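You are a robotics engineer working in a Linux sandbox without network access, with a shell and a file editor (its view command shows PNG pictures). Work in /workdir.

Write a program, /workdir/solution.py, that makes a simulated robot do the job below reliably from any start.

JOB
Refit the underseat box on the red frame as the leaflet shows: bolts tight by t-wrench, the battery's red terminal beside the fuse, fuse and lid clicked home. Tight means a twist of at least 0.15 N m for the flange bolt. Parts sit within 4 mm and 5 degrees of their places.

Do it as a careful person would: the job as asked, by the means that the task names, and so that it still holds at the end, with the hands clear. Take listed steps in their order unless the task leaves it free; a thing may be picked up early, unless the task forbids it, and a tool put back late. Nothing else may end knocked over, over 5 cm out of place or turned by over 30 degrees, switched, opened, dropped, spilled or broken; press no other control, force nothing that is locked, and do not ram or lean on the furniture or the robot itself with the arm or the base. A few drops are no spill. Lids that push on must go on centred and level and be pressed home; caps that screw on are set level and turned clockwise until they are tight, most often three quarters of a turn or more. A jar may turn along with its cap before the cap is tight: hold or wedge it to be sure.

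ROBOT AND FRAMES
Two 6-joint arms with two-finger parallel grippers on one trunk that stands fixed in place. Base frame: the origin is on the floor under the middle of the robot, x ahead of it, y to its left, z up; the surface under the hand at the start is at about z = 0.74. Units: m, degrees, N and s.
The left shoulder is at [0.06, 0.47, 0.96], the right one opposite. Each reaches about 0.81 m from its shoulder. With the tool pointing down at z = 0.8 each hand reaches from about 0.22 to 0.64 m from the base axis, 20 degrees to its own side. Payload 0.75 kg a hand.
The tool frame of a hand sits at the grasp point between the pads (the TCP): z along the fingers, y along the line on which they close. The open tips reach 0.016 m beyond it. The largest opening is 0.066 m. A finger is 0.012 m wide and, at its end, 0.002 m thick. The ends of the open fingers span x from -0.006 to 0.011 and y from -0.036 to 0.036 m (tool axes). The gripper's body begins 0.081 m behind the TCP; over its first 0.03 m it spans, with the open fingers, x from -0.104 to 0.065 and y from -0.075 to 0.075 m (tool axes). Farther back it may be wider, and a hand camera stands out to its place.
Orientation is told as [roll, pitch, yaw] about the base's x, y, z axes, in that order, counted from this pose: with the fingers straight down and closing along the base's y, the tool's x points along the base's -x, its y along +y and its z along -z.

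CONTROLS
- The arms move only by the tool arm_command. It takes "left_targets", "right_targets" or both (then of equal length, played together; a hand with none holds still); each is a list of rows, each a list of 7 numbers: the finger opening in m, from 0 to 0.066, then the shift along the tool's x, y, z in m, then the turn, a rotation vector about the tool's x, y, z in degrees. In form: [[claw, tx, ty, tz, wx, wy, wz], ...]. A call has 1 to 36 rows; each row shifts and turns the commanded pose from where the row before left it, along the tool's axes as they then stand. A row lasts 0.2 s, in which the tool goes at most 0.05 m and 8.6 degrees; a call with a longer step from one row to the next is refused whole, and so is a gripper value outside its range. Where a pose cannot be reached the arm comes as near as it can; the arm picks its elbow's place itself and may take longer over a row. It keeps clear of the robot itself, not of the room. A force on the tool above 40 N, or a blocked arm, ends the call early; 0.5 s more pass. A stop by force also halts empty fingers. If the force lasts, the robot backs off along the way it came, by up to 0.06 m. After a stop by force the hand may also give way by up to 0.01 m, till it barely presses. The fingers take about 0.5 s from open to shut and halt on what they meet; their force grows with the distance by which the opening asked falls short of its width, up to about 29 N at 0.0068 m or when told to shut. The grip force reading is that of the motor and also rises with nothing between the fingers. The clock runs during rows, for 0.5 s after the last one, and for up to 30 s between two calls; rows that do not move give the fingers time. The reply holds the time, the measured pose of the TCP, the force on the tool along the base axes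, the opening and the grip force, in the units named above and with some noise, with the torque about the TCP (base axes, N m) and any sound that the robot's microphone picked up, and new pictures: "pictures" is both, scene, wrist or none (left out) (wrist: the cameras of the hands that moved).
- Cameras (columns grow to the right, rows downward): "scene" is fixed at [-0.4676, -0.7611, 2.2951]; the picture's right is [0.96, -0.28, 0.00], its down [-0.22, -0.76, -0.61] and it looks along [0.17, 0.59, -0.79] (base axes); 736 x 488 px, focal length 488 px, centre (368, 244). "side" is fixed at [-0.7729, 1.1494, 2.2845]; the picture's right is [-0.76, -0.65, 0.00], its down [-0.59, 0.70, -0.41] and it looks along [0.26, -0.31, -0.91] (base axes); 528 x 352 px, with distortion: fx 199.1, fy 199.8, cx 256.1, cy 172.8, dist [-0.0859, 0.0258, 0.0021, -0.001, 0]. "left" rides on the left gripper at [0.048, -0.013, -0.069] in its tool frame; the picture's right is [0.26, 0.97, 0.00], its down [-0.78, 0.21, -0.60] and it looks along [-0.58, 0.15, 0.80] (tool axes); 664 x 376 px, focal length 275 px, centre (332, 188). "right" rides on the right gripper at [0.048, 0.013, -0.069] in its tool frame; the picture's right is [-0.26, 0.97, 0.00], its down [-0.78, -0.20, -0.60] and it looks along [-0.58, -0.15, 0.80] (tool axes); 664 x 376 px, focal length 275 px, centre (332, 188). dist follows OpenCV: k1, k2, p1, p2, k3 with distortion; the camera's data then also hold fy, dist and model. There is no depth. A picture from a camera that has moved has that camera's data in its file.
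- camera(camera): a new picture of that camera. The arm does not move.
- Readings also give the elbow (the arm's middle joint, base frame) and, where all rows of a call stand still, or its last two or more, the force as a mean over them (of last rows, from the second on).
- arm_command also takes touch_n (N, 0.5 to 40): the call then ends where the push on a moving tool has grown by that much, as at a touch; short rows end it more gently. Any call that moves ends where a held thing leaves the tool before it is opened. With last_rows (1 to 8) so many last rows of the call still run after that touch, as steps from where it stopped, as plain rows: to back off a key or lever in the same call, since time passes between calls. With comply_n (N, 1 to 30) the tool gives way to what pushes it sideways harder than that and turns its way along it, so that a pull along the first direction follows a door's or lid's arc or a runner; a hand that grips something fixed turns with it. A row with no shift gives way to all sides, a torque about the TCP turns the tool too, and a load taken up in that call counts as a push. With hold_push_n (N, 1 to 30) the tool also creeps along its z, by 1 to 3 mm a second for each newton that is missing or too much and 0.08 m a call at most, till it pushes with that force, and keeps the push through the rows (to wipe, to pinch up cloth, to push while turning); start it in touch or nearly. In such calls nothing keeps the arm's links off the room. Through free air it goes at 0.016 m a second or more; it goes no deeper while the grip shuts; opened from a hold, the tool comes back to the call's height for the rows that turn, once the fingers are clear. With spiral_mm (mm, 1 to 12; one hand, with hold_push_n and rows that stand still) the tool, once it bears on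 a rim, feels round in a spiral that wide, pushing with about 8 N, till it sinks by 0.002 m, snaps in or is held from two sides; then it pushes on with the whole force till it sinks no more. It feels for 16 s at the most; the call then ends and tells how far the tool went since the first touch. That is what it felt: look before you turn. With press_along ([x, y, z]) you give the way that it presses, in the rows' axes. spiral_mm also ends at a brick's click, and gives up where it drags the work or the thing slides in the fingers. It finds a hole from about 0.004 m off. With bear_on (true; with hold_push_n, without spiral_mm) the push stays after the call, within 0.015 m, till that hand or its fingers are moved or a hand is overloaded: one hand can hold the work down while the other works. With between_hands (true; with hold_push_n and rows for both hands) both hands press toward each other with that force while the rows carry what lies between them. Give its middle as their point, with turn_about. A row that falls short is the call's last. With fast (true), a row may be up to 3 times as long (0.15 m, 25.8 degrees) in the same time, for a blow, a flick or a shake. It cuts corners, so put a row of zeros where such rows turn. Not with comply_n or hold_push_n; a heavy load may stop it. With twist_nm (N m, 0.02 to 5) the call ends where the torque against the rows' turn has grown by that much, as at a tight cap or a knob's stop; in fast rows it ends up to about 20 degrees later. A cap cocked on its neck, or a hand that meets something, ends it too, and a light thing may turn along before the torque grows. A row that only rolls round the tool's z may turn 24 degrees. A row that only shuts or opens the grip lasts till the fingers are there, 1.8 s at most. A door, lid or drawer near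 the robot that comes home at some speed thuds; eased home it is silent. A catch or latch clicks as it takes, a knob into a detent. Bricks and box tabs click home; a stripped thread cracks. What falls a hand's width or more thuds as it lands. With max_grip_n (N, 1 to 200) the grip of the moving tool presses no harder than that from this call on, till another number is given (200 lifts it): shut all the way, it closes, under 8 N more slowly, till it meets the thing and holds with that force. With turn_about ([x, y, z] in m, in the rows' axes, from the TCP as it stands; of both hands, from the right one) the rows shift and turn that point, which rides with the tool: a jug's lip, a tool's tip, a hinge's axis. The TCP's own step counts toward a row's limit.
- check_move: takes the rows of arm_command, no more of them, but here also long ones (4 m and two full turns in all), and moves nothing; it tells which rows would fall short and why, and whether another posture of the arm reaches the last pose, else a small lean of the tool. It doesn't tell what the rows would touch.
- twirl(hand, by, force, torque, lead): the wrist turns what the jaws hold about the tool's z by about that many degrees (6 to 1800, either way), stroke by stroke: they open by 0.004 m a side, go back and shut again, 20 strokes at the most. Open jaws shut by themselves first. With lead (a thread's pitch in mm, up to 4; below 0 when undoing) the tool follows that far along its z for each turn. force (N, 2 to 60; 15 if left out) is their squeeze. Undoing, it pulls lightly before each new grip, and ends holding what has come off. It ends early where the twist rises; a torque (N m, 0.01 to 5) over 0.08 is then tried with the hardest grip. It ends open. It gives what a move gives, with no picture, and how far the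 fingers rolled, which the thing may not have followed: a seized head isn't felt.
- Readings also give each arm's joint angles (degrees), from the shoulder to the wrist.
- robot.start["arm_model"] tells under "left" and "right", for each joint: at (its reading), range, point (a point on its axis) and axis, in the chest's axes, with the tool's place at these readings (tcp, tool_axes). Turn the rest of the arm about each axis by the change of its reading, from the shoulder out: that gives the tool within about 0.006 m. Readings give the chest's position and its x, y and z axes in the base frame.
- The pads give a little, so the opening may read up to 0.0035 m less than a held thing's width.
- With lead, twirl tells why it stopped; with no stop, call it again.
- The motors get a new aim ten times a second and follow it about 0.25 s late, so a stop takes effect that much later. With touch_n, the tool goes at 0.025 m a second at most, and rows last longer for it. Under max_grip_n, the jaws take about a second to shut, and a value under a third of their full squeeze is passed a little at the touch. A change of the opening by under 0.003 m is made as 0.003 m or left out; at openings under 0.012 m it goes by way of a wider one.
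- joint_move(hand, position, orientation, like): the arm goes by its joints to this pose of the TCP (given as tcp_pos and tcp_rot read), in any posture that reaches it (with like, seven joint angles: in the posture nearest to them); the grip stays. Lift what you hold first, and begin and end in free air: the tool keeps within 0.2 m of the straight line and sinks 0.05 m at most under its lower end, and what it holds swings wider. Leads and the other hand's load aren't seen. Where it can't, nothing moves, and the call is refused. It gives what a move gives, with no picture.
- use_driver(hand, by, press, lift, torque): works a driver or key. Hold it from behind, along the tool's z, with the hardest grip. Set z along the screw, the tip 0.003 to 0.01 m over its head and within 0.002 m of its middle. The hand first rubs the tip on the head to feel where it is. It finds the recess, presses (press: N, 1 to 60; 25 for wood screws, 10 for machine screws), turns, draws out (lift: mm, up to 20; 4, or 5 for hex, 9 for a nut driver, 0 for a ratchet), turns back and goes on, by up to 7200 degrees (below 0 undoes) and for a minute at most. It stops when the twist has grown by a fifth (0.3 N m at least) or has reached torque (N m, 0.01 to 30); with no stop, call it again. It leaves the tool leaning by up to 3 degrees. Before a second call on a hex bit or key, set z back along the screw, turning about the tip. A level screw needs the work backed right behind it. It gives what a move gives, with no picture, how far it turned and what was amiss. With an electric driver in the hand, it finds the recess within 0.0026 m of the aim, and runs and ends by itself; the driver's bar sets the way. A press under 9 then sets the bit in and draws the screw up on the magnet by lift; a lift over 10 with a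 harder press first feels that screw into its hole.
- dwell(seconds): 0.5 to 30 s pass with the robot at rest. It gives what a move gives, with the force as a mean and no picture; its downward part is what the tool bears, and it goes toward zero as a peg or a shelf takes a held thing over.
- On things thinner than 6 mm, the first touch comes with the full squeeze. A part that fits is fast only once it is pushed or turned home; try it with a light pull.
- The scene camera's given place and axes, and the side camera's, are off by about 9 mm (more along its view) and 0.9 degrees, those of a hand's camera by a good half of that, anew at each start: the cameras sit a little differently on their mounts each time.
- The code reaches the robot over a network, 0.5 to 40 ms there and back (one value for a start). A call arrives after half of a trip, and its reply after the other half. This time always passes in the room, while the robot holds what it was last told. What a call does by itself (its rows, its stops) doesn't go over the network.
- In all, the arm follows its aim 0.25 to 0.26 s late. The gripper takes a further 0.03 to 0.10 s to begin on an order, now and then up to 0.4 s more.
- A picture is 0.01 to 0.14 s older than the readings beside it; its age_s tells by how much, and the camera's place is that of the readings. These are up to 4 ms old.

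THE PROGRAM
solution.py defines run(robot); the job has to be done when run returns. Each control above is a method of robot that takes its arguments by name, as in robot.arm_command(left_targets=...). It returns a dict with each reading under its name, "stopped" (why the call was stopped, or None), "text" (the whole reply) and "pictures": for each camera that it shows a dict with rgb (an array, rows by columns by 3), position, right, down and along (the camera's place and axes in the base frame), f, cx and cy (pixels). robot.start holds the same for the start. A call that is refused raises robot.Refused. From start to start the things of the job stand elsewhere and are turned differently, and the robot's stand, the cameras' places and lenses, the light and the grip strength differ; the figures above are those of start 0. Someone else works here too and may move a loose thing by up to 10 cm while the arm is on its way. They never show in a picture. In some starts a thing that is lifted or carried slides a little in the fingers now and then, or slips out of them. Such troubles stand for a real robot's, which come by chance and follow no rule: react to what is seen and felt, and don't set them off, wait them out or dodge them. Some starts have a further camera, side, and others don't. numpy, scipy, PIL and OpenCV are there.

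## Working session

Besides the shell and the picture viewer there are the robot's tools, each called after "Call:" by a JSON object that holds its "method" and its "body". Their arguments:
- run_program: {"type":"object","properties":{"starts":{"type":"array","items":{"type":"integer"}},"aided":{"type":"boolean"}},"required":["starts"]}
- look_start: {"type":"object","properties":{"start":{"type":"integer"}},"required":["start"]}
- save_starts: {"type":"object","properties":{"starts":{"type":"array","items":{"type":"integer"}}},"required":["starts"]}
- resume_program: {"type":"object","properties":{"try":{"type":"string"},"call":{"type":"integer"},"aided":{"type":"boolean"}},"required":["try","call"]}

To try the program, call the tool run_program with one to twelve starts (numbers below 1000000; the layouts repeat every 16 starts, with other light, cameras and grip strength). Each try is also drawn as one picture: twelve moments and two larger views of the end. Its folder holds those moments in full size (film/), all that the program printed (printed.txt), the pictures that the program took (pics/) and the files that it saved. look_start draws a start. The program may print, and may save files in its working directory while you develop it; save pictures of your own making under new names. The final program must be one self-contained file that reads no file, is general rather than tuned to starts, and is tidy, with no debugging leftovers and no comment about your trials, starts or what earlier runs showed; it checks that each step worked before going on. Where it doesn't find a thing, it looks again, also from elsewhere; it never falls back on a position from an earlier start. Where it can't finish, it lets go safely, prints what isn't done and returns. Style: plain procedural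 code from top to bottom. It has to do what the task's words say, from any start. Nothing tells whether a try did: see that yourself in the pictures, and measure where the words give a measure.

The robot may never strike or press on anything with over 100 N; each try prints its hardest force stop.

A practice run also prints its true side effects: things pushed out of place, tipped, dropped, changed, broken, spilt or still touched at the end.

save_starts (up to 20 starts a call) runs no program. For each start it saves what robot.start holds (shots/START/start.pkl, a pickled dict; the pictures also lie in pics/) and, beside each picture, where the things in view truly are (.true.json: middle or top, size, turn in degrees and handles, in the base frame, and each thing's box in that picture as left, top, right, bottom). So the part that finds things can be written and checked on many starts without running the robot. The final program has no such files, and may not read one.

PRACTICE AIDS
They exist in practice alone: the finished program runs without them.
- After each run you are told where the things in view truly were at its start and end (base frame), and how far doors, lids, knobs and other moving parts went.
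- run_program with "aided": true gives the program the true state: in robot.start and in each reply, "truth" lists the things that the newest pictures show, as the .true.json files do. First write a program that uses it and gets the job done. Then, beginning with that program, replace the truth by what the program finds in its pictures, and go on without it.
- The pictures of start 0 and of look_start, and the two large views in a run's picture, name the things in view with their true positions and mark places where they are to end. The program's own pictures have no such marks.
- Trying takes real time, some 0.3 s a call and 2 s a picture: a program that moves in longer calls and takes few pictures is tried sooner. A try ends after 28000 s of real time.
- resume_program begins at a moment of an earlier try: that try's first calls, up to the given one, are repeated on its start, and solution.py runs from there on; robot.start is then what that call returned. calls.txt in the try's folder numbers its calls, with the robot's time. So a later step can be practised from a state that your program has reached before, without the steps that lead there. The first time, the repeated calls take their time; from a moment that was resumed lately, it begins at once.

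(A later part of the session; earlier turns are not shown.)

```bash
cd /workdir; cat src/p9.py src/p9b.py
```

```text
# ------------------------------------------------------ the box and its parts

def hole(name, n, height):
    return at(PLACE[name], np.r_[HOLES[n], height] * MM)


def see_ring(views, model, point):
    """The middle of a hole or collar that is expected at a point."""
    T, score = refine(views, model, shift(point), [2, 2, 0.7, 0, 0, 0], (3, 2, 2, 1, 1, 0, 0, 0))
    print('   ring', ((T[:3, 3] - point) * 1000).round(1), round(score, 2))  # DBG
    if score < 0.15:
        raise Failed('a hole for a bolt is not seen')
    return T[:3, 3]


def see_box(x, tilt=0.3):
    """Look at the part of the box around x (mm), and note where the box is as seen from there."""
    views = look(at(PLACE['box'], np.array([x, 0, 105]) * MM), 0.2, 3, ('box', 'frame', 'battery'), (0, 40))
    B, score = refine(views, BOX, PLACE['box'], [2, 2, 3 * tilt, tilt, 0.7 * tilt, 0.5])
    print('   box', desc(B), round(score, 2), NOW['is']('box', B))  # DBG
    if score < SURE:
        raise Failed('the box is not seen on the frame')
    put('box', B)


def fit_box():
    """Clear the frame, note where two of its holes are, and lower the box into it."""
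    seat = level(PLACE['frame']) @ up(BOX_RISE * MM)
    for name in ['fuse'] + BOLTS:
        if name in WORLD and cv2.pointPolygonTest(np.float32(RIM), at(inv(seat), middle(name))[:2] / MM, True) > -45:
            fetch(name, [])
    for n in {0, 2} - set(THREADS):
        views = look(hole('frame', n, PLATE_TOP), 0.15, 3, ('frame',), (0, 35))
        THREADS[n] = see_ring(views, THREAD, hole('frame', n, PLATE_TOP)), views
    first, second = THREADS[0][0], THREADS[2][0]
    R = rz(bearing(second - first) - bearing(HOLES[2] - HOLES[0]))
    seat = pose(R, (first + second) / 2 - R @ np.r_[(HOLES[0] + HOLES[2]) / 2, PLATE_TOP - BOX_RISE] * MM)
    h, _ = fetch('box', [lifts(up(0.02) @ seat, 0.125)])
    for height in (0.135, 0.122, 0.075, 0.03):
        T = up(height) @ seat @ inv(ARM[h]['inside'])
        line(h, T, step=0.005)
        learn(h)
        settle(h, T, ARM[h]['centre'], 0.002, 0.15, 4)
        print('   box at', height, desc(inv(seat) @ held(h)), 'strain', strain(h, joints(h)))  # DBG
        if height > 0.05:
            check_hold(h)
    line(h, up(0.006) @ seat @ inv(ARM[h]['inside']), step=0.004)
    put('box', seat)
    let_go(h, 0.012, 0.06)
    see_box(0, 0.8)
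    if apart(PLACE['box'], seat) > 0.006 or angle(PLACE['box'], seat) > 2 or PLACE['box'][2, 3] > seat[2, 3] + 0.003:
        raise Failed('the box does not sit on the frame')
    FITTED.add('box')


def collar_error(n):
    """How far the n-th collar has to move to be over its hole, as seen from where the hole was seen."""
    thread, views = THREADS[n]
    park(OTHER[views[0]['hand']])
    above = thread + (COLLAR_TOP + BOX_RISE - PLATE_TOP) * MM * Z
    return (above - see_ring([look_again(view) for view in views], COLLAR, above)) * [1, 1, 0]


def drag_box(end, by):
    """Take the wall of the box near one of its ends, and shift it a little."""
    options = [(effort(h, 'box', lifts(PLACE['box'], 0.03), how, 0.014), h, how)
               for h in HANDS for how in wall_grips((105 * end, 120 * end), 4)]
    cost, h, how = min(options, key=lambda option: option[0])
    if np.isinf(cost):
        raise Failed('no hand reaches the end of the box')
    park(OTHER[h])
    T = PLACE['box'] @ how['tool']
    go_above(h, T, 0.03, 0.014)
    pinch(h, T, 0.014)
    slide = ((here(h) - T)[:3, 3] @ T[:3, 1]) * T[:3, 1]
    settle(h, shift((by - slide) * [1, 1, 0]) @ here(h), tolerance=0.0004, tries=5)
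    let_go(h, 0.014, 0.03)


def line_up_box():
    """Bring the collars of the box over the frame's holes."""
    for attempt in range(8):
        errors = {np.sign(HOLES[n][0]): collar_error(n) for n in THREADS}
        print('   line up', {k: (e * 1000).round(1) for k, e in errors.items()})  # DBG
        end = max(errors, key=lambda end: np.linalg.norm(errors[end]))
        if np.linalg.norm(errors[end]) < 0.0011 + 0.00015 * attempt:
            return
        see_box(140 * end)
        drag_box(end, 0.85 * errors[end])
    raise Failed('the box could not be lined up with the holes')


def stands(name, seat):
    """Tell if a bolt that was set down near its seat is seen to stand there."""
    if name not in WORLD or apart(PLACE[name], seat) > 0.004:
        return False
    views = look(middle(name), 0.13, 2, (name, 'box'), (25, 60))
    P, score = max((refine(views, BOLT, seat @ pose(rz(yaw)), [1, 1, 1, 3, 3, 8], solids=WORLD['box'])
                    for yaw in (0, 20, 40)), key=lambda fit: fit[1])
    print('   started', desc(inv(seat) @ P), round(score, 2), NOW['is'](name, P))  # DBG
    upright = score > 0.12 and slant(P[:3, 2]) < 8 and P[2, 3] < seat[2, 3] + 0.003
    put(name, level(P) if upright else P)
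    return upright


def start_bolt(n):
    """Set a bolt into the n-th hole and give it a first turn with the fingers."""
    name = BOLTS[n]
    collar = hole('box', n, COLLAR_TOP)
    if not stands(name, shift(collar + 0.0048 * Z)):
        seat = shift(see_ring(look(collar, 0.15, 3, ('box', 'frame'), (0, 40)), COLLAR, collar) + 0.0048 * Z)
        stages = (0, 0), (0, 20), (0, 40), (0.03, 40), (0.03, 20), (0.03, 0)
        endings = [[up(z) @ seat @ pose(rz(yaw - turn)) for z, turn in stages] for yaw in range(0, 360, 15)]
        h, way = fetch(name, endings)
        T = enter(h, way[0], 0.0052, 0.0065, 0.0012, 0.012, check_hold)
        foot = at(T, ARM[h]['inside'][:3, 3])
        qs = trace(h, ARM[h]['q'], [up(-0.003) @ about(foot, rz(-turn)) @ T for turn in range(5, 41, 5)])
        if qs is None or not follow(h, qs):
            raise Failed('the %s cannot be turned' % name)
        print('   turned', desc(inv(seat) @ held(h)), NOW['spy'](h))  # DBG
        put(name, seat)
        let_go(h, 0.022, 0.03)
        if not stands(name, seat):
            raise Failed('the %s does not stand in its hole' % name)
    FITTED.add(name)


def press_home(h, T):
    """Lower the held thing to T and push it straight down, harder each time, until it is heard to click."""
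    clicks = NOW['clicks']
    line(h, T, step=0.003)
    q = ARM[h]['q']
    down = torques(h, q, -Z, PAD)
    for force in (4, 8, 12, 16):
        send(h, [aim(h, q, np.clip(down / 0.05, -1, 1)) + np.degrees(force * down / STIFFNESS)] * 3)
        print('   press', force, desc(held(h)), NOW['read'][h + '_wrist_force'], NOW['read'][h + '_ft_torque'])  # DBG
        if NOW['clicks'] > clicks:
            return
    raise Failed('the %s does not click home' % ARM[h]['thing'])


def sits(seat):
    """Tell if the battery, if it was set down near its seat, is seen to sit there."""
    if 'battery' not in WORLD or apart(PLACE['battery'], seat) > 0.04:
        return False
    views = look(middle('battery') + 0.045 * Z, 0.2, 2, ('box', 'battery'))
    P, score = refine(views, BATTERY, PLACE['battery'], [2, 2, 3, 2, 2, 2], solids=WORLD['box'])
    print('   fitted', desc(inv(seat) @ P), round(score, 2), NOW['is']('battery', P))  # DBG
    put('battery', P)
    return score > 0.15 and apart(P @ up(0.07), seat @ up(0.07)) < 0.004 and angle(P, seat) < 4


def fit_battery():
    """The battery's red terminal is at its low y, as is the fuse in the box."""
    see_box(-110)
    seat = PLACE['box'] @ shift(np.array([-111.9, 0, 4.4]) * MM)
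    if not sits(seat):
        h, _ = fetch('battery', [lifts(up(0.015) @ seat, 0.1)])
        T = enter(h, seat, 0.0296, 0.006, 0.002, 0.04, check_hold)
        low = next((z for z in (0.002, 0.005, 0.008, 0.012)
                    if least_room(h, straight(h, ARM[h]['q'], up(z) @ T), 0.044, ('load',), 0.002) > 0.001), 0.015)
        line(h, up(low) @ T, step=0.004)
        print('   lowered', low, desc(inv(seat) @ held(h)), NOW['spy'](h))  # DBG
        put('battery', seat)
        let_go(h, 0.046, 0.05)
        if not sits(seat):
            raise Failed('the battery does not sit in its well')
    FITTED.add('battery')


def fit_fuse():
    if 'fuse' in FITTED:
        return
    see_box(SOCKET[0])
    h, way = fetch('fuse', [lifts(PLACE['box'] @ pose(rz(yaw), (SOCKET - 14 * Z) * MM), 0.06) for yaw in (0, 180)])
    seat = up(-0.003) @ way[0]
    press_home(h, enter(h, seat, 0.011, 0.008, 0.0008, 0.015, check_hold))
    put('fuse', seat)
    FITTED.add('fuse')
    let_go(h, 0.03, 0.06)


def fit_lid():
    if 'lid' in FITTED:
        return
    see_box(-107)
    seat = PLACE['box'] @ shift(np.array([-107, 0, 99.5]) * MM)
    h, _ = fetch('lid', [lifts(seat, 0.04)])
    I = ARM[h]['inside']
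    line(h, up(0.014) @ seat @ inv(I), step=0.008)
    learn(h)
    settle(h, up(0.013) @ seat @ inv(I), I[:3, 3], 0.0005, 0.06)
    press_home(h, seat @ inv(I))
    put('lid', seat)
    FITTED.add('lid')
    let_go(h, 0.026, 0.04)


# ------------------------------------------------------------------ the job

def set_down(h):
    """Lower the held thing straight down onto whatever is under it, and let go."""
    name = ARM[h]['thing']
    points = np.r_[at(held(h), kind(name).get('body', outline(name))), at(here(h), hand_points(opening(h)))]
    drop = next(z for z in np.arange(0, 1, 0.002) if distances(points - z * Z).min() < 0.001)
    line(h, up(-drop) @ here(h), step=0.005)
    put(name, held(h))
    let_go(h, min(opening(h) + 0.012, 0.066), 0.03)


def recover():
    """After a mishap: put down what is held, or note where it was lost, and get the hands clear."""
    for name in ('unseen', 'astray', *[ARM[h]['thing'] for h in HANDS]):
        WORLD.pop(name, None)
    for h in HANDS:
        name = ARM[h]['thing']
        if name and opening(h) < 0.0015:
            PLACE[name] = held(h)
            hold(h)
        elif name and name != 'wrench':
            try:
                places = rest_places(name, held(h)[:3, 3])
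                put_down(h, (places + [where_taken(h)])[ways_on(h, [], places, 0).argmin()])
            except Failed:
                if ARM[h]['thing']:
                    set_down(h)
        if not ARM[h]['thing']:
            grip(h, min(opening(h) + 0.012, 0.066))
            park(h)


STEPS = [('finding the things', explore, ()), ('the box on the frame', fit_box, ()),
         ('lining up the box', line_up_box, ()),
         *[('starting %s' % name, start_bolt, (n,)) for n, name in enumerate(BOLTS)],
         *[('tightening %s' % name, tighten, (n,)) for n, name in enumerate(BOLTS)],
         ('the wrench back in its stand', return_wrench, ()),
         ('the battery', fit_battery, ()), ('the fuse', fit_fuse, ()), ('the lid', fit_lid, ())]


def do(step, arguments):
    """Do a step, trying again after a mishap; tells if it got done."""
    for attempt in range(8):
        NOW['chance'] = min(attempt, 4)
        try:
            if attempt:
                recover()
            step(*arguments)
            return True
        except (Failed, NOW['robot'].Refused) as trouble:
            print('Trouble:', trouble)
    return False


def run(robot):
    begin(robot)
    left = list(STEPS)
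    while left and do(*left[0][1:]):
        left.pop(0)
    if holder('wrench') and not do(return_wrench, ()) and holder('wrench'):
        do(set_down, (holder('wrench'),))
    do(recover, ())
    print('Not done: ' + ', '.join(what for what, _, _ in left) if left else 'Done.')
```

```bash
cd /workdir; cat src/p9a.py; cat dev/dbg.py dev/stop.py dev/short.py dev/mk.sh
```

```text
# --------------------------------------------------------------- the wrench

SHAFT = 0.113, 0.0047                      # the height of the grip on the shaft, and the shaft's tool z in it
BAR = 0.1595, 0.022                        # the same for the grip along the bar
TWIST = 0.28                               # N m; a bolt is tight from 0.15 on
UNLADEN = 'wrench', 'load', 'other arm'    # left out when the room round the wrench is judged


def beside(W, azimuth, height, depth):
    """The pose of a level tool that points along an azimuth and has the wrench at W between its fingers."""
    return W @ tool_on(pointing(azimuth - bearing(W[:3, 0]), 90), Z * height, np.array([PAD[0], 0, depth]))


def over(h, point, azimuth):
    """The tool's pose that holds the wrench upright on a point while it points along an azimuth."""
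    T = inv(ARM[h]['inside'])
    return pose(rz(azimuth - bearing(T[:3, 2])), point) @ T


def sweep(h, point):
    """The lowest and the highest azimuth between which a hand can swing round the wrench on a point."""
    spans = [[]]
    for azimuth in bearing(point - SHOULDER[h]) + np.arange(-87, 88, 3):
        qs = [posture(h, beside(shift(point), azimuth, *where), 4) for where in (SHAFT, BAR)]
        if all(q is not None and q[4] < -12 and clearance(h, q, 0.066, UNLADEN) > 0.004 for q in qs):
            spans[-1].append(azimuth)
        else:
            spans.append([])
    span = max(spans, key=len)
    if len(span) < 22:
        raise Failed('the %s hand has no room to turn the wrench' % h)
    return span[0], span[-1]


def swing(h, point, azimuth, gap=None, **options):
    """Turn the tool about the upright line through a point until it points along an azimuth."""
    T = goal(h)
    by = wrap(azimuth - bearing(T[:3, 2]))
    qs = trace(h, ARM[h]['q'], [about(point, rz(turn)) @ T for turn in np.linspace(0, by, int(abs(by) / 6) + 2)[1:]])
    if qs is None:
        raise Failed('the %s hand cannot swing the wrench' % h)
    return follow(h, qs, gap, **options)


def evidence(views, W, solids, drops=(0,), blur=0, parts=(STEM, HANDLE)):
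    """How much the views bear out some parts of the wrench, if it is lower than W by each of `drops` (mm)."""
    changes, stem = -np.outer(drops, [*W[:3, 2], 0, 0, 0]), [block(W, (-6.5, 6.5), (-6.5, 6.5), (0, 154))]
    found = [edge_scores(views, part, W, changes, blur, [*solids, *stem * (part is HANDLE)]) for part in parts]
    return sum((scores - 0.05) * weight for scores, weight in found)


def fit_wrench(views, W, spread, solids, drops, pivot):
    """The wrench's likely poses near W, or lower by one of `drops` (mm), with their scores. Its bar may be
    turned any way unless `spread` leaves no doubt of that."""
    W = refine(views, STEM, W, np.multiply(spread, [1, 1, 0, 1, 1, 0]), (3, 2, 1), solids, pivot=pivot)[0]
    yaws = np.arange(-90, 90, 4) if spread[5] else [0]
    table = np.float32([evidence(views, W @ pose(rz(yaw)), solids, drops, 2) for yaw in yaws])
    table -= np.add.outer(0.05 * np.abs(yaws), 0.15 * np.abs(drops))
    return [refine(views, WRENCH, W @ pose(rz(yaws[i]), -drops[j] * MM * Z), np.multiply(spread, 0.7),
                   (2, 1, 1, 0, 0), solids, pivot=pivot) for i, j in peaks(table - table.min() + 1, 5)[:3]]


def see_wrench(views, W, spread, h=None):
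    """The pose of the wrench that should be at W. It may lean on its foot, or have swung and slid in a hand."""
    if h:
        T = here(h)
        pivot, solids = at(T, [PAD[0], 0, SHAFT[1]]), finger_solids(T, opening(h))
        drops = np.arange(-3, (BAR[0] - at(inv(W), pivot)[2]) / MM, 1.5)
        moved = [shift(depth * MM * T[:3, 2]) @ about(pivot, rot(T[:3, 1], swing)) @ W
                 for swing in range(-40, 41, 2) for depth in (-3, 0, 3)]
    else:
        pivot, solids, drops = W[:3, 3], (), np.arange(-3, 4, 1.5)
        moved = [about(pivot, rot(lean, 1)) @ W for lean in lattice((-8, 8), (-8, 8), (0, 0), 1.6) / MM]
    table = np.array([evidence(views, P, solids, drops, 2, [STEM]) - 0.15 * np.abs(drops) for P in moved])
    guesses, fits = [(W, drops)], []
    for i in np.argsort(-table.max(1)):
        if all(angle(moved[i], other) > 2.5 for other, _ in guesses[1:]):
            drop = drops[table[i].argmax()]
            guesses.append((moved[i] @ up(-drop * MM), drops - drop))
    for some in (guesses[:2], guesses[2:8]):
        fits += [fit for P, lower in some for fit in fit_wrench(views, P, spread, solids, lower, pivot)]
        seen, score = max(fits, key=lambda fit: evidence(views, fit[0], solids)[0]
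                          - 0.05 * angle(fit[0], W) - 150 * apart(fit[0], W))
        print('   wrench', desc(seen), round(score, 2), NOW['is']('wrench', seen))  # DBG
        if score > 0.33 and np.linalg.norm(seen[:3, 2] - W[:3, 2]) < 0.05:
            break
    if score < 0.18:
        raise Failed('the wrench is not seen')
    return seen


def check_wrench(h, views=()):
    """See how the wrench sits in a hand: with its own camera, and with the other hand's views of the bar or
    else with that hand's camera as it watches the socket."""
    if not 0.004 < opening(h) < 0.012:
        raise Failed('the wrench is not in the hand')
    spread = [1.5, 1.5, 2, 1.5, 1.5, 4 if views else 0]
    views = views or [dict(view, camera=NOW['watch'] @ view['camera']) for view in [snap(OTHER[h])]]
    carry(h, 'wrench', inv(here(h)) @ see_wrench([snap(h), *views], held(h), spread, h))


def swung(h):
    return abs(ARM[h]['inside'][2, 2]) > 0.22


def watch_bar(h):
    """Have the other hand look down on the wrench in a hand."""
    views = look(at(held(h), 0.13 * Z), 0.25, 2, (), (25, 62), OTHER[h])
    if views:
        check_wrench(h, views)
    park(OTHER[h])


def watch_socket(h, W, name):
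    """Have the other hand watch the socket go down to W and onto a thing, which shows by how much that
    hand's camera is off."""
    WORLD['wrench'] = [part for turn in range(-30, 31, 10) for part in wrench_blocks(W @ pose(rz(turn), 0.005 * Z))]
    views = look(middle(name) + 0.04 * Z, 0.17, 1, ('wrench',), (50, 90), OTHER[h])
    del WORLD['wrench']
    if not views:
        raise Failed('the %s hand cannot watch the wrench' % OTHER[h])
    P, score = refine(views, kind(name)['model'], PLACE[name], [0.8, 0.8, 0.8, 0, 0, 1], (1, 1, 0, 0, 0))
    print('   watch', ((P - PLACE[name])[:3, 3] * 1000).round(1), round(score, 2), [np.linalg.norm(v['camera'][:3, 3] - middle(name)).round(3) for v in views])  # DBG
    NOW['watch'] = shift((PLACE[name] - P)[:3, 3] * (score > 0.15))
    check_wrench(h)


def grasp_shaft(h):
    """Shut the fingers, which are round the shaft, on the wrench."""
    if not 0.004 < grip(h, 0) < 0.012:
        raise Failed('the fingers missed the wrench')
    I = inv(here(h)) @ PLACE['wrench']
    shaft = at(I, at(inv(I), PAD) * Z)
    carry(h, 'wrench', shift(-shaft[1] * Y) @ about(shaft, rz(wrap(180 - bearing(I[:3, 2])))) @ I)


def reach_wrench(h, azimuth, height=SHAFT[0]):
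    """Come to the upright wrench from the side, and take it by its shaft."""
    T = beside(PLACE['wrench'], azimuth, height, SHAFT[1])
    travel(h, solve(h, T @ up(-0.06), posture(h, T), 1.5), 0.066)
    put('wrench', see_wrench([snap(h)], PLACE['wrench'], [1, 1, 0.5, 0.5, 0.5, 0]))
    T = beside(PLACE['wrench'], azimuth, height, SHAFT[1])
    line(h, T, 0.026, step=0.008)
    learn(h)
    settle(h, T, tolerance=0.001, lever=0.05, tries=4)
    grasp_shaft(h)


def leave_wrench(h):
    """Open the fingers and back away from the upright wrench."""
    put('wrench', held(h))
    hold(h)
    follow(h, [joints(h)], 0.026)
    line(h, goal(h) @ up(-0.06), step=0.01)


def best_azimuth(h, point):
    """The azimuth from which a hand best comes to the wrench on a point and lifts it, in sight of the other."""
    def cost(azimuth):
        T = beside(shift(point), azimuth, *SHAFT)
        q = posture(h, T, 6)
        way = None if q is None else trace(h, q, [T @ up(-0.03), T @ up(-0.06), T @ up(-0.03), up(0.04) @ T, up(0.1) @ T])
        room = least_room(h, way, 0.066, UNLADEN)
        turned = abs(azimuth - radial) + 0.3 * SIDE[h] * azimuth
        return turned - 5000 * min(room, 0.02) + 3 * max(0, 30 - abs(0 if q is None else q[4]))

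    radial = bearing(point - SHOULDER[h])
    return min(radial + np.arange(-100, 101, 10), key=cost)


def pass_wrench(g):
    """Give the wrench from a hand to the other, which takes it beside the first one's fingers."""
    h, point = OTHER[g], np.array([0.36, 0, PLACE['box'][2, 3] + 0.18])
    travel(g, posture(g, over(g, point, -65 * SIDE[g])))
    watch_bar(g)
    put('wrench', held(g))
    height = at(inv(ARM[g]['inside']), PAD)[2]
    reach_wrench(h, -65 * SIDE[h], SHAFT[0] if abs(height - SHAFT[0]) > 0.03 else height - 0.032)
    leave_wrench(g)
    del WORLD['wrench']
    park(g)


def get_wrench(h):
    """Have the wrench square in a hand: from where it stands, and by way of the other hand if need be."""
    if not holder('wrench'):
        views = look(middle('wrench'), 0.22, 3, ('wrench',), (20, 70))
        put('wrench', see_wrench(views, PLACE['wrench'], [1.5, 1.5, 1, 1, 1, 4]))
        point = PLACE['wrench'][:3, 3]
        if apart(PLACE['stand'], PLACE['wrench']) < 0.02:
            put('stand', refine(views, STAND, PLACE['stand'], [1.5, 1.5, 0.5, 0, 0, 1], solids=WORLD['wrench'])[0])
            print('   stand', desc(PLACE['stand']))  # DBG
        g = 'left' if point[1] > 0 else 'right'
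        reach_wrench(g, best_azimuth(g, point))
        line(g, up(0.1) @ goal(g), step=0.008)
    if holder('wrench') == h and swung(h):
        pass_wrench(h)
    if holder('wrench') != h:
        pass_wrench(OTHER[h])


def hover(h, point, azimuth, height):
    """Bring the wrench above a point, and see that it is still square in the hand."""
    go_above(h, over(h, point, azimuth), height)
    watch_bar(h)
    if swung(h):
        raise Failed('the wrench has swung in the fingers')
    return over(h, point, azimuth) @ ARM[h]['inside']


def engage(h, name, azimuth):
    """Set the socket on the head of a bolt, flats to flats, with the hand within 30 degrees of an azimuth."""
    point = at(PLACE[name], 0.0015 * Z)
    W = hover(h, point, azimuth, 0.075)
    W = W @ pose(rz(wrap(bearing(PLACE[name][:3, 0]) - bearing(W[:3, 0]), 60)))
    line(h, up(0.03) @ W @ inv(ARM[h]['inside']), step=0.01)
    watch_socket(h, W, name)
    enter(h, W, 0.0075, 0.008, 0.0013, 0.03, check_wrench, (11, -11, 23, -23))
    put('wrench', pose(rz(bearing(held(h)[:3, 0])), point))
    hold(h)
    follow(h, [joints(h)], 0.026)
    park(OTHER[h])
    line(h, beside(PLACE['wrench'], bearing(goal(h)[:3, 2]), *SHAFT))
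    see_bar(h, name)


def see_bar(h, name, azimuth=None):
    """Open the hand wide and note how the wrench and the bolt under it are turned, if need be as also seen
    from another azimuth. Gives the bar's bearing."""
    grip(h, 0.066)
    views = [snap(h)]
    if azimuth is not None:
        swing(h, PLACE['wrench'][:3, 3], azimuth)
        views.append(snap(h))
    yaw = bearing(see_wrench(views, PLACE['wrench'], [1, 1, 1, 1, 1, 3])[:3, 0])
    put('wrench', pose(rz(yaw), PLACE['wrench'][:3, 3]))
    put(name, pose(rz(yaw + 5), PLACE[name][:3, 3]))
    return yaw


def clockwise(before, after):
    """How far the bar has been turned between two of its bearings."""
    return (before - after + 25) % 180 - 25


def run_down(h, name, low, high):
    """Spin the wrench by its shaft, stroke by stroke, until it slips in the fingers."""
    point = PLACE['wrench'][:3, 3]
    for stroke in range(int(3000 / (high - low))):
        before = bearing(PLACE['wrench'][:3, 0])
        swing(h, point, high, 0.026)
        learn(h)
        grip(h, 0)
        swing(h, point, low)
        gap = opening(h)  # DBG
        short = clockwise(before, see_bar(h, name)) < 0.75 * (high - low)
        print('   stroke', stroke, round(clockwise(before, bearing(PLACE['wrench'][:3, 0]))), round(high - low), gap)  # DBG
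        if short and clockwise(before, see_bar(h, name, low + 50)) < 0.75 * (high - low):
            return
    raise Failed('the bolt does not seat')


def pull_bar(h, name, azimuth, low):
    """Take the wrench along its bar and turn it toward `low`. Tells if the twist came to be enough, and how
    far the wrench has turned."""
    point = PLACE['wrench'][:3, 3]
    T = beside(PLACE['wrench'], azimuth, *BAR)
    swing(h, point, azimuth, 0.066)
    line(h, up(SHAFT[0] - BAR[0]) @ T)
    line(h, T, step=0.01)
    learn(h)
    settle(h, T, tolerance=0.001, lever=0.05, tries=3)
    if not 0.006 < grip(h, 0) < 0.012:
        raise Failed('the fingers missed the bar')
    ran = swing(h, point, low, twist_nm=TWIST)
    print('   pulled', ran, round(azimuth - bearing(here(h)[:3, 2])), round(azimuth - low), opening(h), NOW['read'][h + '_ft_torque'])  # DBG
    follow(h, [joints(h)], 0.066)
    line(h, beside(PLACE['wrench'], bearing(goal(h)[:3, 2]), SHAFT[0], BAR[1]), step=0.01)
    line(h, beside(PLACE['wrench'], bearing(goal(h)[:3, 2]), *SHAFT))
    return not ran, clockwise(azimuth, see_bar(h, name, azimuth + 5))


def lift_wrench(h, azimuth):
    """Take the wrench by its shaft and lift it off the bolt."""
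    swing(h, PLACE['wrench'][:3, 3], azimuth, 0.026)
    learn(h)
    settle(h, beside(PLACE['wrench'], azimuth, *SHAFT), tolerance=0.001, lever=0.05, tries=3)
    grasp_shaft(h)
    line(h, up(0.075) @ goal(h), step=0.005)


def tighten(n):
    """Run the n-th bolt down with the wrench, and tighten it by the bar."""
    name = BOLTS[n]
    h = 'left' if PLACE[name][1, 3] > PLACE['box'][1, 3] else 'right'
    get_wrench(h)
    place = PLACE[name][:2, 3]
    seated = np.r_[place, hole('box', n, COLLAR_TOP)[2]]
    low, high = sweep(h, seated)
    centre = (low + high) / 2
    print('   sweep', low, high)  # DBG
    engage(h, name, centre)
    stops, turned = 0, 0
    for attempt in range(10):
        if not attempt or turned > 70:
            run_down(h, name, max(low, centre - 57), min(high, centre + 57))
            turned = 0
        put('wrench', pose(PLACE['wrench'][:3, :3], seated + 0.0015 * Z))
        put(name, pose(PLACE[name][:3, :3], seated))
        azimuth = low + (bearing(PLACE['wrench'][:3, 0]) - low) % 180
        if not low + 40 < azimuth < high:
            turn = -60 if azimuth - 60 > low + 40 and azimuth - 60 < high else 60
            lift_wrench(h, centre - turn / 2)
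            engage(h, name, centre + turn / 2)
            continue
        stopped, more = pull_bar(h, name, azimuth, max(low, azimuth - 55))
        stops, turned = stops + stopped, turned + more
        print('   tight?', stops, round(turned))  # DBG
        if stopped and (turned > 20 or stops > 1):
            return lift_wrench(h, centre)
    raise Failed('the %s does not get tight' % name)


def return_wrench():
    h = 'left' if PLACE['stand'][1, 3] > 0 else 'right'
    get_wrench(h)
    point = at(PLACE['stand'], STAND_FLOOR * MM * Z)
    W = hover(h, point, best_azimuth(h, point), 0.115)
    line(h, up(0.07) @ W @ inv(ARM[h]['inside']), step=0.01)
    watch_socket(h, up(0.04) @ W, 'stand')
    T = enter(h, W, (STAND_TOP - STAND_FLOOR) * MM, 0.008, 0.0016, 0.1, check_wrench)
    line(h, up(0.001) @ T, step=0.006)
    print('   in stand', desc(inv(W) @ held(h)), NOW['spy'](h))  # DBG
    leave_wrench(h)
    if see_wrench([snap(h)], W, [1, 1, 2, 1.5, 1.5, 3])[2, 3] > point[2] + 0.01:
        raise Failed('the wrench does not stand in its stand')
import pickle,time,traceback
np.set_printoptions(suppress=True,linewidth=200,precision=3)
import builtins
_DBG=open('debug.txt','w',buffering=1)
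def print(*a,**k):
    builtins.print(*a,file=_DBG)
    if a and str(a[0]).startswith(('Not done','Done','RESULT')): builtins.print(*[str(x)[:600] for x in a])
    if a and a[0]=='Trouble:': TROUBLES.append(str(a[1])[:70])
TROUBLES=[];LOG=[];EXTRA=[];PICS=[];SEEN=set()
_call,_snap=call,snap
def call(control,**kw):
    r=_call(control,**kw)
    if 'truth' in r: NOW['truth']=r['truth']
    for l in r['text'].split('\n'):
        k=l.split(':')[0]
        if not any(s in k for s in('_tcp','_force','_torque','_gap','_joint','_elbow','chest','allow a turn','mean force','age_s','camera','picture','taken','stops so far')) and k!='t' and l.strip(): print('   [%d %s] %s'%(BASE[0]+len(LOG)+1,control,l[:300]))
    LOG.append((control,kw,{k:v for k,v in r.items() if k not in('pictures',)}))
    return r
def snap(h):
    v=_snap(h);v['call']=len(LOG);v['truth']=NOW.get('truth');v['t']=NOW['read']['t'];v['other']=joints(OTHER[h]);PICS.append({k:x for k,x in v.items() if k not in('rgb','free')});return v
def dump():
    pickle.dump(dict(log=LOG,pics=PICS,arm=ARM,world=WORLD,place=PLACE,extra=EXTRA,now={k:v for k,v in NOW.items() if k not in('robot','is','spy')}),open('log.pkl','wb'))
def desc(T): return '%s tilt %.1f az %.1f yaw %.1f'%((T[:3,3]*1000).round(1),slant(T[:3,2]),bearing(T[:3,2]),bearing(T[:3,0]))
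def show(tag,h):
    r=NOW['read'];print('[%d]'%len(LOG),tag,'t',r['t'],'pad',(at(here(h),PAD)*1000).round(1),'miss',((at(here(h),PAD)-at(goal(h),PAD))*1000).round(1),'dq',(joints(h)-ARM[h]['q']).round(1),'F',r[h+'_wrist_force'],'M',r[h+'_ft_torque'],'gap',r[h+'_finger_gap'],r[h+'_finger_force'])
def tell(*names):
    for t in NOW.get('truth') or []:
        if any(n in t['name'] for n in names): print('   truth',t['name'],t['centre'],t['yaw'],t['tilt'],{k:v for k,v in t.items() if k not in('name','centre','yaw','tilt','size','box','foot_top_z')})
_settle=settle
def settle(h,T,point=PAD,*a,**k):
    n=len(LOG);r=_settle(h,T,point,*a,**k)
    print('   settle',r,len(LOG)-n,((at(here(h),point)-at(T,point))*1000).round(1),rvec((here(h)@inv(T))[:3,:3]).round(1));return r
NAMES={'box':'underseat box','battery':'slim battery','lid':'battery lid','fuse':'fuse block','bolt':'flange bolt','wrench':'short t-wrench'}
def truly(name,P):
    "nearest true thing of that kind in the recent pictures"
    n=name.split()[0];m=KIND[n]['model']['points'];c=at(P,(m.min(0)+m.max(0))/2)
    for v in PICS[::-1][:12]:
        L=[(np.linalg.norm(c-t['centre']),i,t) for i,t in enumerate(v['truth'] or []) if t['name']==NAMES[n]]
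        if L and min(L)[0]<0.03:
            t=min(L)[2];return '| TRUE off %s yaw %.0f tilt %.0f'%(((c-t['centre'])*1000).round(1),t['yaw'],t['tilt'])
    return '| none'
def spy(h):
    if 'truth' not in NOW: return ''
    snap(h);return truly(ARM[h]['thing'],held(h))
NOW['extra']=EXTRA;NOW['is']=truly;NOW['spy']=spy
import glob,os
BASE=[0];STOP=[99];TRIES=[9]
_do=do
def state(): return dict(arm=ARM,world=WORLD,place=PLACE,fitted=FITTED,threads={n:(p,[{k:v[k] for k in('hand','q')} for v in V]) for n,(p,V) in THREADS.items()},now={k:v for k,v in NOW.items() if k not in('robot','is','spy','extra')},random=RANDOM.bit_generator.state)
def do(step,arguments):
    k=next((i for i,s in enumerate(STEPS) if s[1:]==(step,arguments)),-1)
    if k>=0:
        call('dwell',seconds=0.5)
        pickle.dump(dict(state(),k=k,calls=BASE[0]+len(LOG)),open('ck_%02d.pkl'%k,'wb'))
    print('== step',k,STEPS[k][0] if k>=0 else 'end','call',BASE[0]+len(LOG),'t',NOW['read']['t'],'cpu %.0f'%time.process_time(),'pics',len(PICS),time.strftime('%H:%M:%S'))
    if k>=STOP[0]: return False
    def traced(*a):
        try: step(*a)
        except Failed: snapfail();print(''.join(traceback.format_exc().splitlines(True)[3::2][:0]),[f.name for f in traceback.extract_tb(sys.exc_info()[2])]);raise
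    n=[0]
    def limited(*a):
        n[0]+=1
        if n[0]>TRIES[0] and k>=0: raise KeyboardInterrupt
        traced(*a)
    try: return _do(limited,arguments)
    except KeyboardInterrupt: return False
import sys
_run,_begin=run,begin
def resume(robot):
    for f in sorted(glob.glob('/workdir/runs/*/ck_*.pkl'),key=os.path.getmtime)[::-1]:
        D=pickle.load(open(f,'rb'));r=D['now']['read']
        if abs(r['t']-robot.start['t'])<0.35 and np.abs(np.subtract(r['left_tcp_pos'],robot.start['left_tcp_pos'])).max()<0.002:
            ARM.update(D['arm']);WORLD.update(D['world']);PLACE.update(D['place']);FITTED.update(D['fitted']);THREADS.update(D.get('threads',{}));NOW.update(D['now']);RANDOM.bit_generator.state=D['random']
            NOW.update(robot=robot,read=robot.start);cv2.setNumThreads(1);BASE[0]=D['calls'];print('resumed',f);return D['k']
    raise RuntimeError('no checkpoint at %s'%robot.start['t'])
def run(robot):
    try:
        if robot.start['t']==0: return _run(robot)
        left=STEPS[resume(robot):]
        while left and do(*left[0][1:]): left.pop(0)
        do(recover,())
        print('Not done: '+left[0][0] if left else 'Done.')
    except BaseException: print(traceback.format_exc());raise
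    finally:
        print('RESULT t',NOW['read']['t'],'cpu %.0f'%time.process_time(),'calls',len(LOG),'pics',len(PICS),'troubles',TROUBLES);dump()
def snapfail():
    tb=sys.exc_info()[2];loc=[]
    while tb:
        f=tb.tb_frame;loc.append((f.f_code.co_name,{k:v for k,v in f.f_locals.items() if isinstance(v,(str,float,int,np.ndarray))}));tb=tb.tb_next
    pickle.dump(dict(state(),loc=loc),open('fail_%d.pkl'%(BASE[0]+len(LOG)),'wb'))
STOP[0]=99;TRIES[0]=5
STEPS[2:12]=[]
#!/bin/bash
# usage: mk.sh [dev modules...]  -> solution.py = src/p*.py + dev modules
cd /workdir; f=""; for a in "$@"; do f="$f dev/$a.py"; done; cat src/p*.py $f > solution.py; python -c "import ast;ast.parse(open('solution.py').read())"
python dev/chk.py
```

```bash
cd /workdir; cat src/p4.py src/p7.py src/p7a.py
```

```text
# ------------------------------------------------------------------ seeing

FOCAL, WIDTH, HEIGHT = 275.4, 664, 376
LENS = np.array([[FOCAL, 0, 331.5], [0, FOCAL, 187.5], [0, 0, 1]])
WHOLE = np.pad(np.ones((HEIGHT - 6, WIDTH - 6)), 3)
TENSORS = {}    # the edge images that were last used


def project(camera, points):
    p = (np.asarray(points) - camera[:3, 3]) @ camera[:3, :3] @ LENS.T
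    return p[..., :2] / np.maximum(p[..., 2:], 0.005)


def rays(camera, pixels):
    return unit(np.c_[pixels, np.ones(len(pixels))] @ np.linalg.inv(LENS).T @ camera[:3, :3].T)


def on_plane(camera, pixels, z):
    d = rays(camera, pixels)
    return camera[:3, 3] + d * ((z - camera[2, 3]) / np.minimum(d[:, 2:], -0.05))


def finger_parts(gap):
    """The fingers as four convex clouds of points."""
    return [(finger_outline(depths) + Y * gap / 2) * [1, side, 1]
            for side, depths in product((1, -1), ([0, 16, 46], [46, 56, 66, 75]))]


def free_pixels(h, gap):
    """The part of a hand's picture that its own fingers leave free."""
    mask = np.ones((HEIGHT, WIDTH), np.uint8)
    for part in finger_parts(gap):
        grown = (part[:, None] + lattice(*[(-1.5, 1.5)] * 3)).reshape(-1, 3)
        pixels = np.clip(project(ARM[h]['mount'], grown), -3000, 3000).astype(np.int32)
        cv2.fillConvexPoly(mask, cv2.convexHull(pixels), 0)
    mask[:3] = mask[-3:] = mask[:, :3] = mask[:, -3:] = 0
    return mask


def place_view(view):
    h = view['hand']
    view['tool'] = tool_at(h, view['q'])
    view['camera'] = view['tool'] @ ARM[h]['mount']
    view['free'] = free_pixels(h, view['gap'])
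    return view


def snap(h):
    picture = call('camera', camera=h)['pictures'][h]
    NOW['pictures'] += 1
    return place_view(dict(number=NOW['pictures'], hand=h, rgb=picture['rgb'], q=joints(h), gap=opening(h)))


def hidden(eye, points, solids):
    """Which points lie behind one of these convex solids."""
    result = np.zeros(len(points), bool)
    way = unit(eye - points)
    far = np.linalg.norm(eye - points, axis=1)
    for faces in solids:
        rate = way @ faces[:, :3].T
        depth = faces[:, 3] - 0.15 * MM - points @ faces[:, :3].T
        t = depth / np.where(np.abs(rate) < 1e-9, 1e-9, rate)
        enter = np.where(rate < 0, t, 0).max(1)
        leave = np.minimum(np.where(rate >= 0, t, 9).min(1), far)
        result |= np.maximum(enter, 0) < leave
    return result


def look_pose(h, target, distance, tilt, azimuth, spin=0, row=130):
    """The tool's pose that shows a target between the open fingers, the camera leaning by `tilt`."""
    mount = ARM[h]['mount']
    sight = rays(mount, [[332 + 8 * SIDE[h], row]])[0]
    R = pointing(azimuth, tilt, spin) @ rot(unit(np.cross(sight, Z)), slant(sight))
    return pose(R, target - R @ (mount[:3, 3] + sight * distance))


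def look(target, distance, count=1, skip=(), tilts=(0, 45), h=None):
    """Pictures of a place from different sides, taken by the nearer hand unless one is named."""
    if h is None:
        h = 'left' if target[1] > 0 else 'right'
        park(OTHER[h])
    solids = [b for name, blocks in WORLD.items() if name not in skip for b in blocks]
    solids.append(block(goal(OTHER[h]), (-104, 70), (-80, 80), (-300, -55)))
    options = []
    for n, (far, *how) in enumerate(RANDOM.uniform((0, tilts[0], -180, -180), (1, tilts[1], 180, 180), (3000, 4))):
        if n > 600 and len(options) > 30:
            break
        T = look_pose(h, target, distance + (0.2 * far ** 3 if n < 1200 else 0.4 * far), *how)
        q = solve(h, T, parked(h), 8)
        if q is not None and abs(q[3]) < 110 and abs(q[5]) < 140:
            options.append((q, at(T, ARM[h]['mount'][:3, 3]) - target))
    views = []

    def cost(option):
        q, eye = option
        alike = sum(max(0, 0.55 - np.linalg.norm(unit(eye) - unit(v['camera'][:3, 3] - target))) for v in views)
        return np.linalg.norm(eye) / distance + 4 * alike + 0.001 * np.abs(q - ARM[h]['q']).sum() + 0.003 * slant(eye)

    while len(views) < count and options:
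        options.sort(key=cost)
        while options:
            q, eye = options.pop(0)
            if clearance(h, q, 0.066) > 0.015 and not hidden(target + eye, target[None], solids)[0]:
                way = route(h, q, 0.066)
                if way is not None and follow(h, way, 0.066):
                    learn(h)
                    views.append(snap(h))
                    break
    return views


def look_again(view):
    travel(view['hand'], view['q'], 0.066)
    return snap(view['hand'])


def showing(views, point, within=0.6):
    """The views that show a point from no farther than `within`, the nearest first."""
    def distance(view):
        u, v = project(view['camera'], point)
        inside = 25 < u < WIDTH - 25 and 20 < v < HEIGHT - 20 and view['free'][int(v), int(u)]
        return np.linalg.norm(view['camera'][:3, 3] - point) if inside else np.inf
    return [view for view in sorted(views, key=distance) if distance(view) < within]


# Things are known by their edges. A shape is made of prisms and of flat markings, all in mm.

def ring(radius, corners=20, x=0, y=0):
    a = np.arange(corners) * 2 * np.pi / corners
    return np.c_[x + radius * np.cos(a), y + radius * np.sin(a)]


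def rectangle(xs, ys):
    return np.array([(xs[0], ys[0]), (xs[1], ys[0]), (xs[1], ys[1]), (xs[0], ys[1])], float)


def prism(outline, z0, z1, smooth=False):
    """The edges and faces of an upright prism whose outline runs anticlockwise."""
    a = np.c_[outline, np.zeros(len(outline))]
    b = np.roll(a, -1, 0)
    normals = unit(np.cross(b - a, Z))
    edges = []
    for i, n in enumerate(normals):
        edges += [(a[i] + Z * z1, b[i] + Z * z1, n, Z, True), (a[i] + Z * z0, b[i] + Z * z0, n, -Z, True),
                  (a[i] + Z * z0, a[i] + Z * z1, n, normals[i - 1], not smooth)]
    faces = np.r_[np.c_[normals, np.sum(normals * a, 1) * MM], [[0, 0, 1, z1 * MM], [0, 0, -1, -z0 * MM]]]
    return edges, [faces]


def rod(a, b, radius):
    """A round bar from a to b."""
    way = np.subtract(b, a)
    R = rz(bearing(way)) @ ry(slant(way))
    edges, (faces,) = prism(ring(radius, 24), 0, np.linalg.norm(way), True)
    normals = faces[:, :3] @ R.T
    return ([(R @ p + a, R @ q + a, R @ n1, R @ n2, crease) for p, q, n1, n2, crease in edges],
            [np.c_[normals, faces[:, 3] + normals @ a * MM]])


def marking(outline, z, closed=True):
    a = np.c_[outline, np.full(len(outline), z)]
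    return [(p, q, Z, Z, True) for p, q in zip(a, np.roll(a, -1, 0) if closed else a[1:])], []


def shape(spacing, *parts):
    """Sample the edges of some parts about every `spacing` mm."""
    rows = []
    for a, b, n1, n2, crease in (edge for edges, _ in parts for edge in edges):
        length = np.linalg.norm(b - a)
        n = max(1, round(length / spacing))
        rows += [((a + (b - a) * (i + 0.5) / n) * MM, unit(b - a), n1, n2, crease, length / n) for i in range(n)]
    names = 'points', 'along', 'face1', 'face2', 'crease', 'length'
    return dict(zip(names, map(np.array, zip(*rows))), solids=[s for _, solids in parts for s in solids])


def log_image(view):
    return cv2.GaussianBlur(np.log(view['rgb'].astype(np.float32) + 25), (0, 0), 0.6)


def products(image):
    """The products of an image's slopes along its columns and rows, as a mean over the colours."""
    gx, gy = (cv2.Scharr(image, -1, *order, scale=1 / 32) for order in ((1, 0), (0, 1)))
    return [cv2.transform(p, np.full((1, 3), 1 / 3)) for p in (gx * gx, gx * gy, gy * gy)]


def gradients(view, blur):
    """The structure tensor of a picture, spread over `blur` pixels."""
    key = view['number'], blur
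    if key in TENSORS:
        J = TENSORS.pop(key)
    elif blur:
        J = gradients(view, 0)
        J = cv2.GaussianBlur(J * (0.05 / (np.sqrt(J[..., :1] + J[..., 2:]) + 0.02)) ** 1.5, (0, 0), blur)
    else:
        J = np.dstack(products(log_image(view)))
    TENSORS[key] = J
    if len(TENSORS) > 20:
        del TENSORS[next(iter(TENSORS))]
    return J


def seen_edges(view, model, T, solids=()):
    """The edge samples that a view shows of a shape at T: points, normals in the picture, weights."""
    camera = view['camera']
    eye = at(inv(T), camera[:3, 3])
    front1, front2 = (np.sum((eye - model['points']) * model[f], 1) > 0 for f in ('face1', 'face2'))
    k = np.flatnonzero(np.where(model['crease'], front1 | front2, front1 ^ front2))
    k = k[~hidden(eye, model['points'][k], model['solids'])]
    points = at(T, model['points'][k])
    pixels = project(camera, points)
    along = project(camera, points + model['along'][k] @ T[:3, :3].T * 0.1 * MM) - pixels + 1e-9
    u, v = np.clip(pixels, 0, [WIDTH - 1, HEIGHT - 1]).astype(int).T
    shown = (view['free'][v, u] > 0) & ~hidden(camera[:3, 3], points, solids)
    weight = model['length'][k] * np.minimum(np.linalg.norm(along, axis=1) * 10, 2.5)
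    return points[shown], unit(along[shown] @ [[0, 1], [-1, 0]]), weight[shown]


def edge_scores(views, model, T, changes, blur=0, solids=(), pivot=None):
    """How well the pictures' edges bear out a shape at T after each of some changes (mm, degrees)."""
    pivot = T[:3, 3] if pivot is None else pivot
    turns = Rotation.from_rotvec(np.radians(changes[:, 3:])).as_matrix()
    total, weights = np.zeros(len(changes)), 1e-9
    for view in views:
        points, n, weight = seen_edges(view, model, T, solids)
        if len(points):
            moved = (points - pivot) @ turns.transpose(0, 2, 1) + pivot + changes[:, None, :3] * MM
            pixels = project(view['camera'], moved).astype(np.float32)
            J = cv2.remap(gradients(view, blur), pixels, None, cv2.INTER_LINEAR)
            across = J[..., 0] * n[:, 0] ** 2 + 2 * J[..., 1] * n[:, 0] * n[:, 1] + J[..., 2] * n[:, 1] ** 2
            a, b = (np.sqrt(np.maximum(x, 0)) for x in (across, J[..., 0] + J[..., 2] - across))
            total += (a / (a + 0.05) - b / (b + 0.05)) @ weight
            weights += weight.sum()
    return total / weights, weights


def refine(views, model, T, spread, blurs=(2, 2, 1, 1, 0, 0, 0, 0), solids=(), pull=0.002, pivot=None):
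    """The pose near T that fits the pictures best, and its score; `spread` is its doubt (mm, degrees)."""
    spread = np.array(spread, float)
    root, moved = np.diag(spread), np.zeros(6)
    for blur in blurs:
        changes = RANDOM.normal(0, 1, (300, 6)) @ root
        changes[0] = 0
        scores = edge_scores(views, model, T, changes, blur, solids, pivot)[0]
        scores -= pull * np.sum(((moved + changes) / np.maximum(spread, 1e-9)) ** 2, 1)
        best = changes[np.argsort(-scores)[:20]]
        step = best[:10].mean(0)
        moved += step
        T = shift(step[:3] * MM) @ about(T[:3, 3] if pivot is None else pivot, rot(step[3:], 1)) @ T
        root = np.linalg.qr(np.r_[(best - step) / np.sqrt(14), 0.3 * root], mode='r')
    return T, edge_scores(views, model, T, np.zeros((1, 6)), 0, solids)[0][0]


# ------------------------------------------------- survey and calibration

def survey():
    for h in HANDS[::-1]:
        park(h)
    WORLD['unseen'] = UNSEEN
    views = survey_half('left') + survey_half('right')
    del WORLD['unseen']
    return views


def survey_half(h):
    """Pictures of one half of the bench from high up, in postures that differ as much as they can."""
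    chosen = [ARM[h]['q']]
    for y, x in product((0.55, 0.4, 0.25, 0.1, -0.05), (0.28, 0.4, 0.52, 0.64)):
        tries = (solve(h, look_pose(h, np.array([x, y * SIDE[h], NOW['table']]), *how), parked(h), 10)
                 for how in RANDOM.uniform((0.26, 0, -180, -180), (0.5, 42, 180, 180), (400, 4)))
        options = [q for q in tries if q is not None and -80 < q[0] * SIDE[h] < 25 and abs(q[3]) < 110
                   and abs(q[5]) < 130 and 0.02 < clearance(h, q, 0.066) < 0.07]
        options.sort(key=lambda q: np.linalg.norm((q - chosen) * [1, 2, 1.5, 1, 1, 0.5], axis=1).min())
        chosen += options[-1:]
    views, left = [], chosen[1:]
    while left:
        travel(h, left.pop(np.argmin(np.abs(left - ARM[h]['q']).max(1))), 0.066)
        views.append(snap(h))
    park(h)
    return views


def plan_view(view, image, corner, size, z, pixel):
    """An image of a view as seen from above on the level z: rows run along x, columns along y.
    Gives it, the part of it that the view covers, and the map from it to the picture."""
    camera = view['camera']
    to_picture = LENS @ camera[:3, :3].T @ np.c_[Y * pixel, X * pixel, np.r_[corner, z] - camera[:3, 3]]
    flat, free = (cv2.warpPerspective(layer, to_picture, size[::-1], flags=cv2.INTER_LINEAR | cv2.WARP_INVERSE_MAP)
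                  for layer in (image, view['free']))
    rows, columns = np.ogrid[:size[0], :size[1]]
    depth = to_picture[2, 0] * columns + to_picture[2, 1] * rows + to_picture[2, 2]
    return flat, np.uint8((free > 0) & (depth > 0.02) & (depth < 0.65)), to_picture


def features(view):
    """Marks that can be recognised from another side: their rays in the camera's frame, and their looks."""
    corner = on_plane(view['camera'], [[332, 130]], NOW['table'])[0, :2] - 0.4
    grey = cv2.cvtColor(view['rgb'], cv2.COLOR_RGB2GRAY)
    flat, covered, to_picture = plan_view(view, grey, corner, (800, 800), NOW['table'], MM)
    sift = cv2.SIFT_create(2500, contrastThreshold=0.008, edgeThreshold=8, enable_precise_upscale=True)
    found = sift.detect(cv2.GaussianBlur(flat, (0, 0), 0.6), cv2.erode(covered, np.ones((11, 11))))
    keys = [cv2.KeyPoint(*place, size, 0, 0, octave) for place, size, octave
            in sorted({(k.pt, k.size, k.octave) for k in found}) if 2 < size < 18]
    if len(keys) < 2:
        return np.zeros((0, 3)), np.zeros((0, 128), np.float32)
    keys, looks = sift.compute(flat, keys)
    sights = unit(np.array([(*k.pt, 1) for k in keys]) @ (np.linalg.inv(LENS) @ to_picture).T)
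    return sights, np.sqrt(looks / (looks.sum(1, keepdims=True) + 1e-9))


def matches(views):
    """The marks that two views share: for each, the two views' numbers and the two rays."""
    marks = [features(view) for view in views]
    ground = []
    for view, (sights, _) in zip(views, marks):
        d = sights @ view['camera'][:3, :3].T
        ground.append(view['camera'][:3, 3] + d * (NOW['table'] + 0.02 - view['camera'][2, 3]) / d[:, 2:])
    rows = []
    for i, j in combinations(range(len(views)), 2):
        if min(len(ground[i]), len(ground[j])) > 10 and apart(views[i]['camera'], views[j]['camera']) > 0.03:
            alike = marks[i][1] @ marks[j][1].T
            a = np.flatnonzero(alike.max(1) > 0.9)
            alike = alike[a] * (cdist(ground[i][a], ground[j]) < 0.12)
            b, first = alike.argmax(1), alike.max(1)
            mutual = first >= alike.max(0, initial=0)[b]
            alike[np.arange(len(a)), b] = 0
            good = mutual & (first > 0.9) & (1 - first < 0.55 * (1 - alike.max(1)))
            if good.sum() > 7:
                rows += [(i, j, marks[i][0][k], marks[j][0][n], good.sum()) for k, n in zip(a[good], b[good])]
    return [np.array(column) for column in zip(*rows)]


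def meetings(cameras, i, j, sights_i, sights_j):
    """Where the two rays of each match meet, by how many pixels they miss, and the pixels per m of height."""
    a, b = (np.einsum('nij,nj->ni', cameras[k, :3, :3], s) for k, s in ((i, sights_i), (j, sights_j)))
    base, normal = cameras[j, :3, 3] - cameras[i, :3, 3], np.cross(a, b)
    square = np.sum(normal ** 2, 1) + 1e-6
    far_a, far_b = (np.sum(np.cross(base, d) * normal, 1) / square for d in (b, a))
    points = cameras[i, :3, 3] + (a * far_a[:, None] + base + b * far_b[:, None]) / 2
    spread = np.hypot(*(np.linalg.norm(np.cross(base, d), axis=1) for d in (a, b)))
    return points, FOCAL * np.sum(base * normal, 1) / spread, FOCAL * np.sqrt(square) / 0.5


def calibrate(views):
    """Find how each arm leans, how far its joints are off and how its camera sits, so that all views agree
    with each other and with a level bench. Gives the marks' places."""
    i, j, sights_i, sights_j, shared = matches(views)
    doubt = np.tile([1.5, 1.5, 1, 0.3, 0.3, 0.02] + [1, 1, 1, 2.5, 2.5, 2] + [4, 4, 9, 0.3, 0.3, 0.3], 2)

    def observe(x):
        for h, part in zip(HANDS, x.reshape(2, 3, 6)):
            base = about(SHOULDER[h], rot(part[0, 3:], 1))
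            bias = (fk(h, AHEAD) - base @ fk(h, AHEAD + part[1]))[:3, 3] + part[0, :3] * MM
            ARM[h].update(base=base, bias=bias, offsets=part[1], mount=MOUNT[h] @ twist(part[2]))
        cameras = np.array([tool_at(v['hand'], v['q']) @ ARM[v['hand']]['mount'] for v in views])
        points, misses, sharpness = meetings(cameras, i, j, sights_i, sights_j)
        return np.r_[misses, (points[:, 2] - NOW['table']) * sharpness], points

    x = np.zeros(36)
    for scale in (40, 25, 15, 10, 6, 4, 3, 2, 1.5, 1, 0.9, 0.8, 0.8, 0.8):
        slopes = np.transpose([observe(x + step)[0] for step in np.diag(doubt) * 0.01])
        errors, points = observe(x)
        slopes = (slopes - errors[:, None]) / 0.01
        on_bench = (np.abs(points[:, 2] - NOW['table']) < 0.004) * (scale < 1) * 0.5
        weights = np.r_[np.ones(len(i)), on_bench] / np.tile(1 + shared / 20, 2) / (1 + (errors / scale) ** 2) ** 2
        x -= doubt * np.linalg.solve((slopes.T * weights) @ slopes + np.eye(36), (slopes.T * weights) @ errors + x / doubt)
    errors, points = observe(x)
    for view in views:
        place_view(view)
    good = np.abs(errors[:len(i)]) < 1
    return points[good]
```

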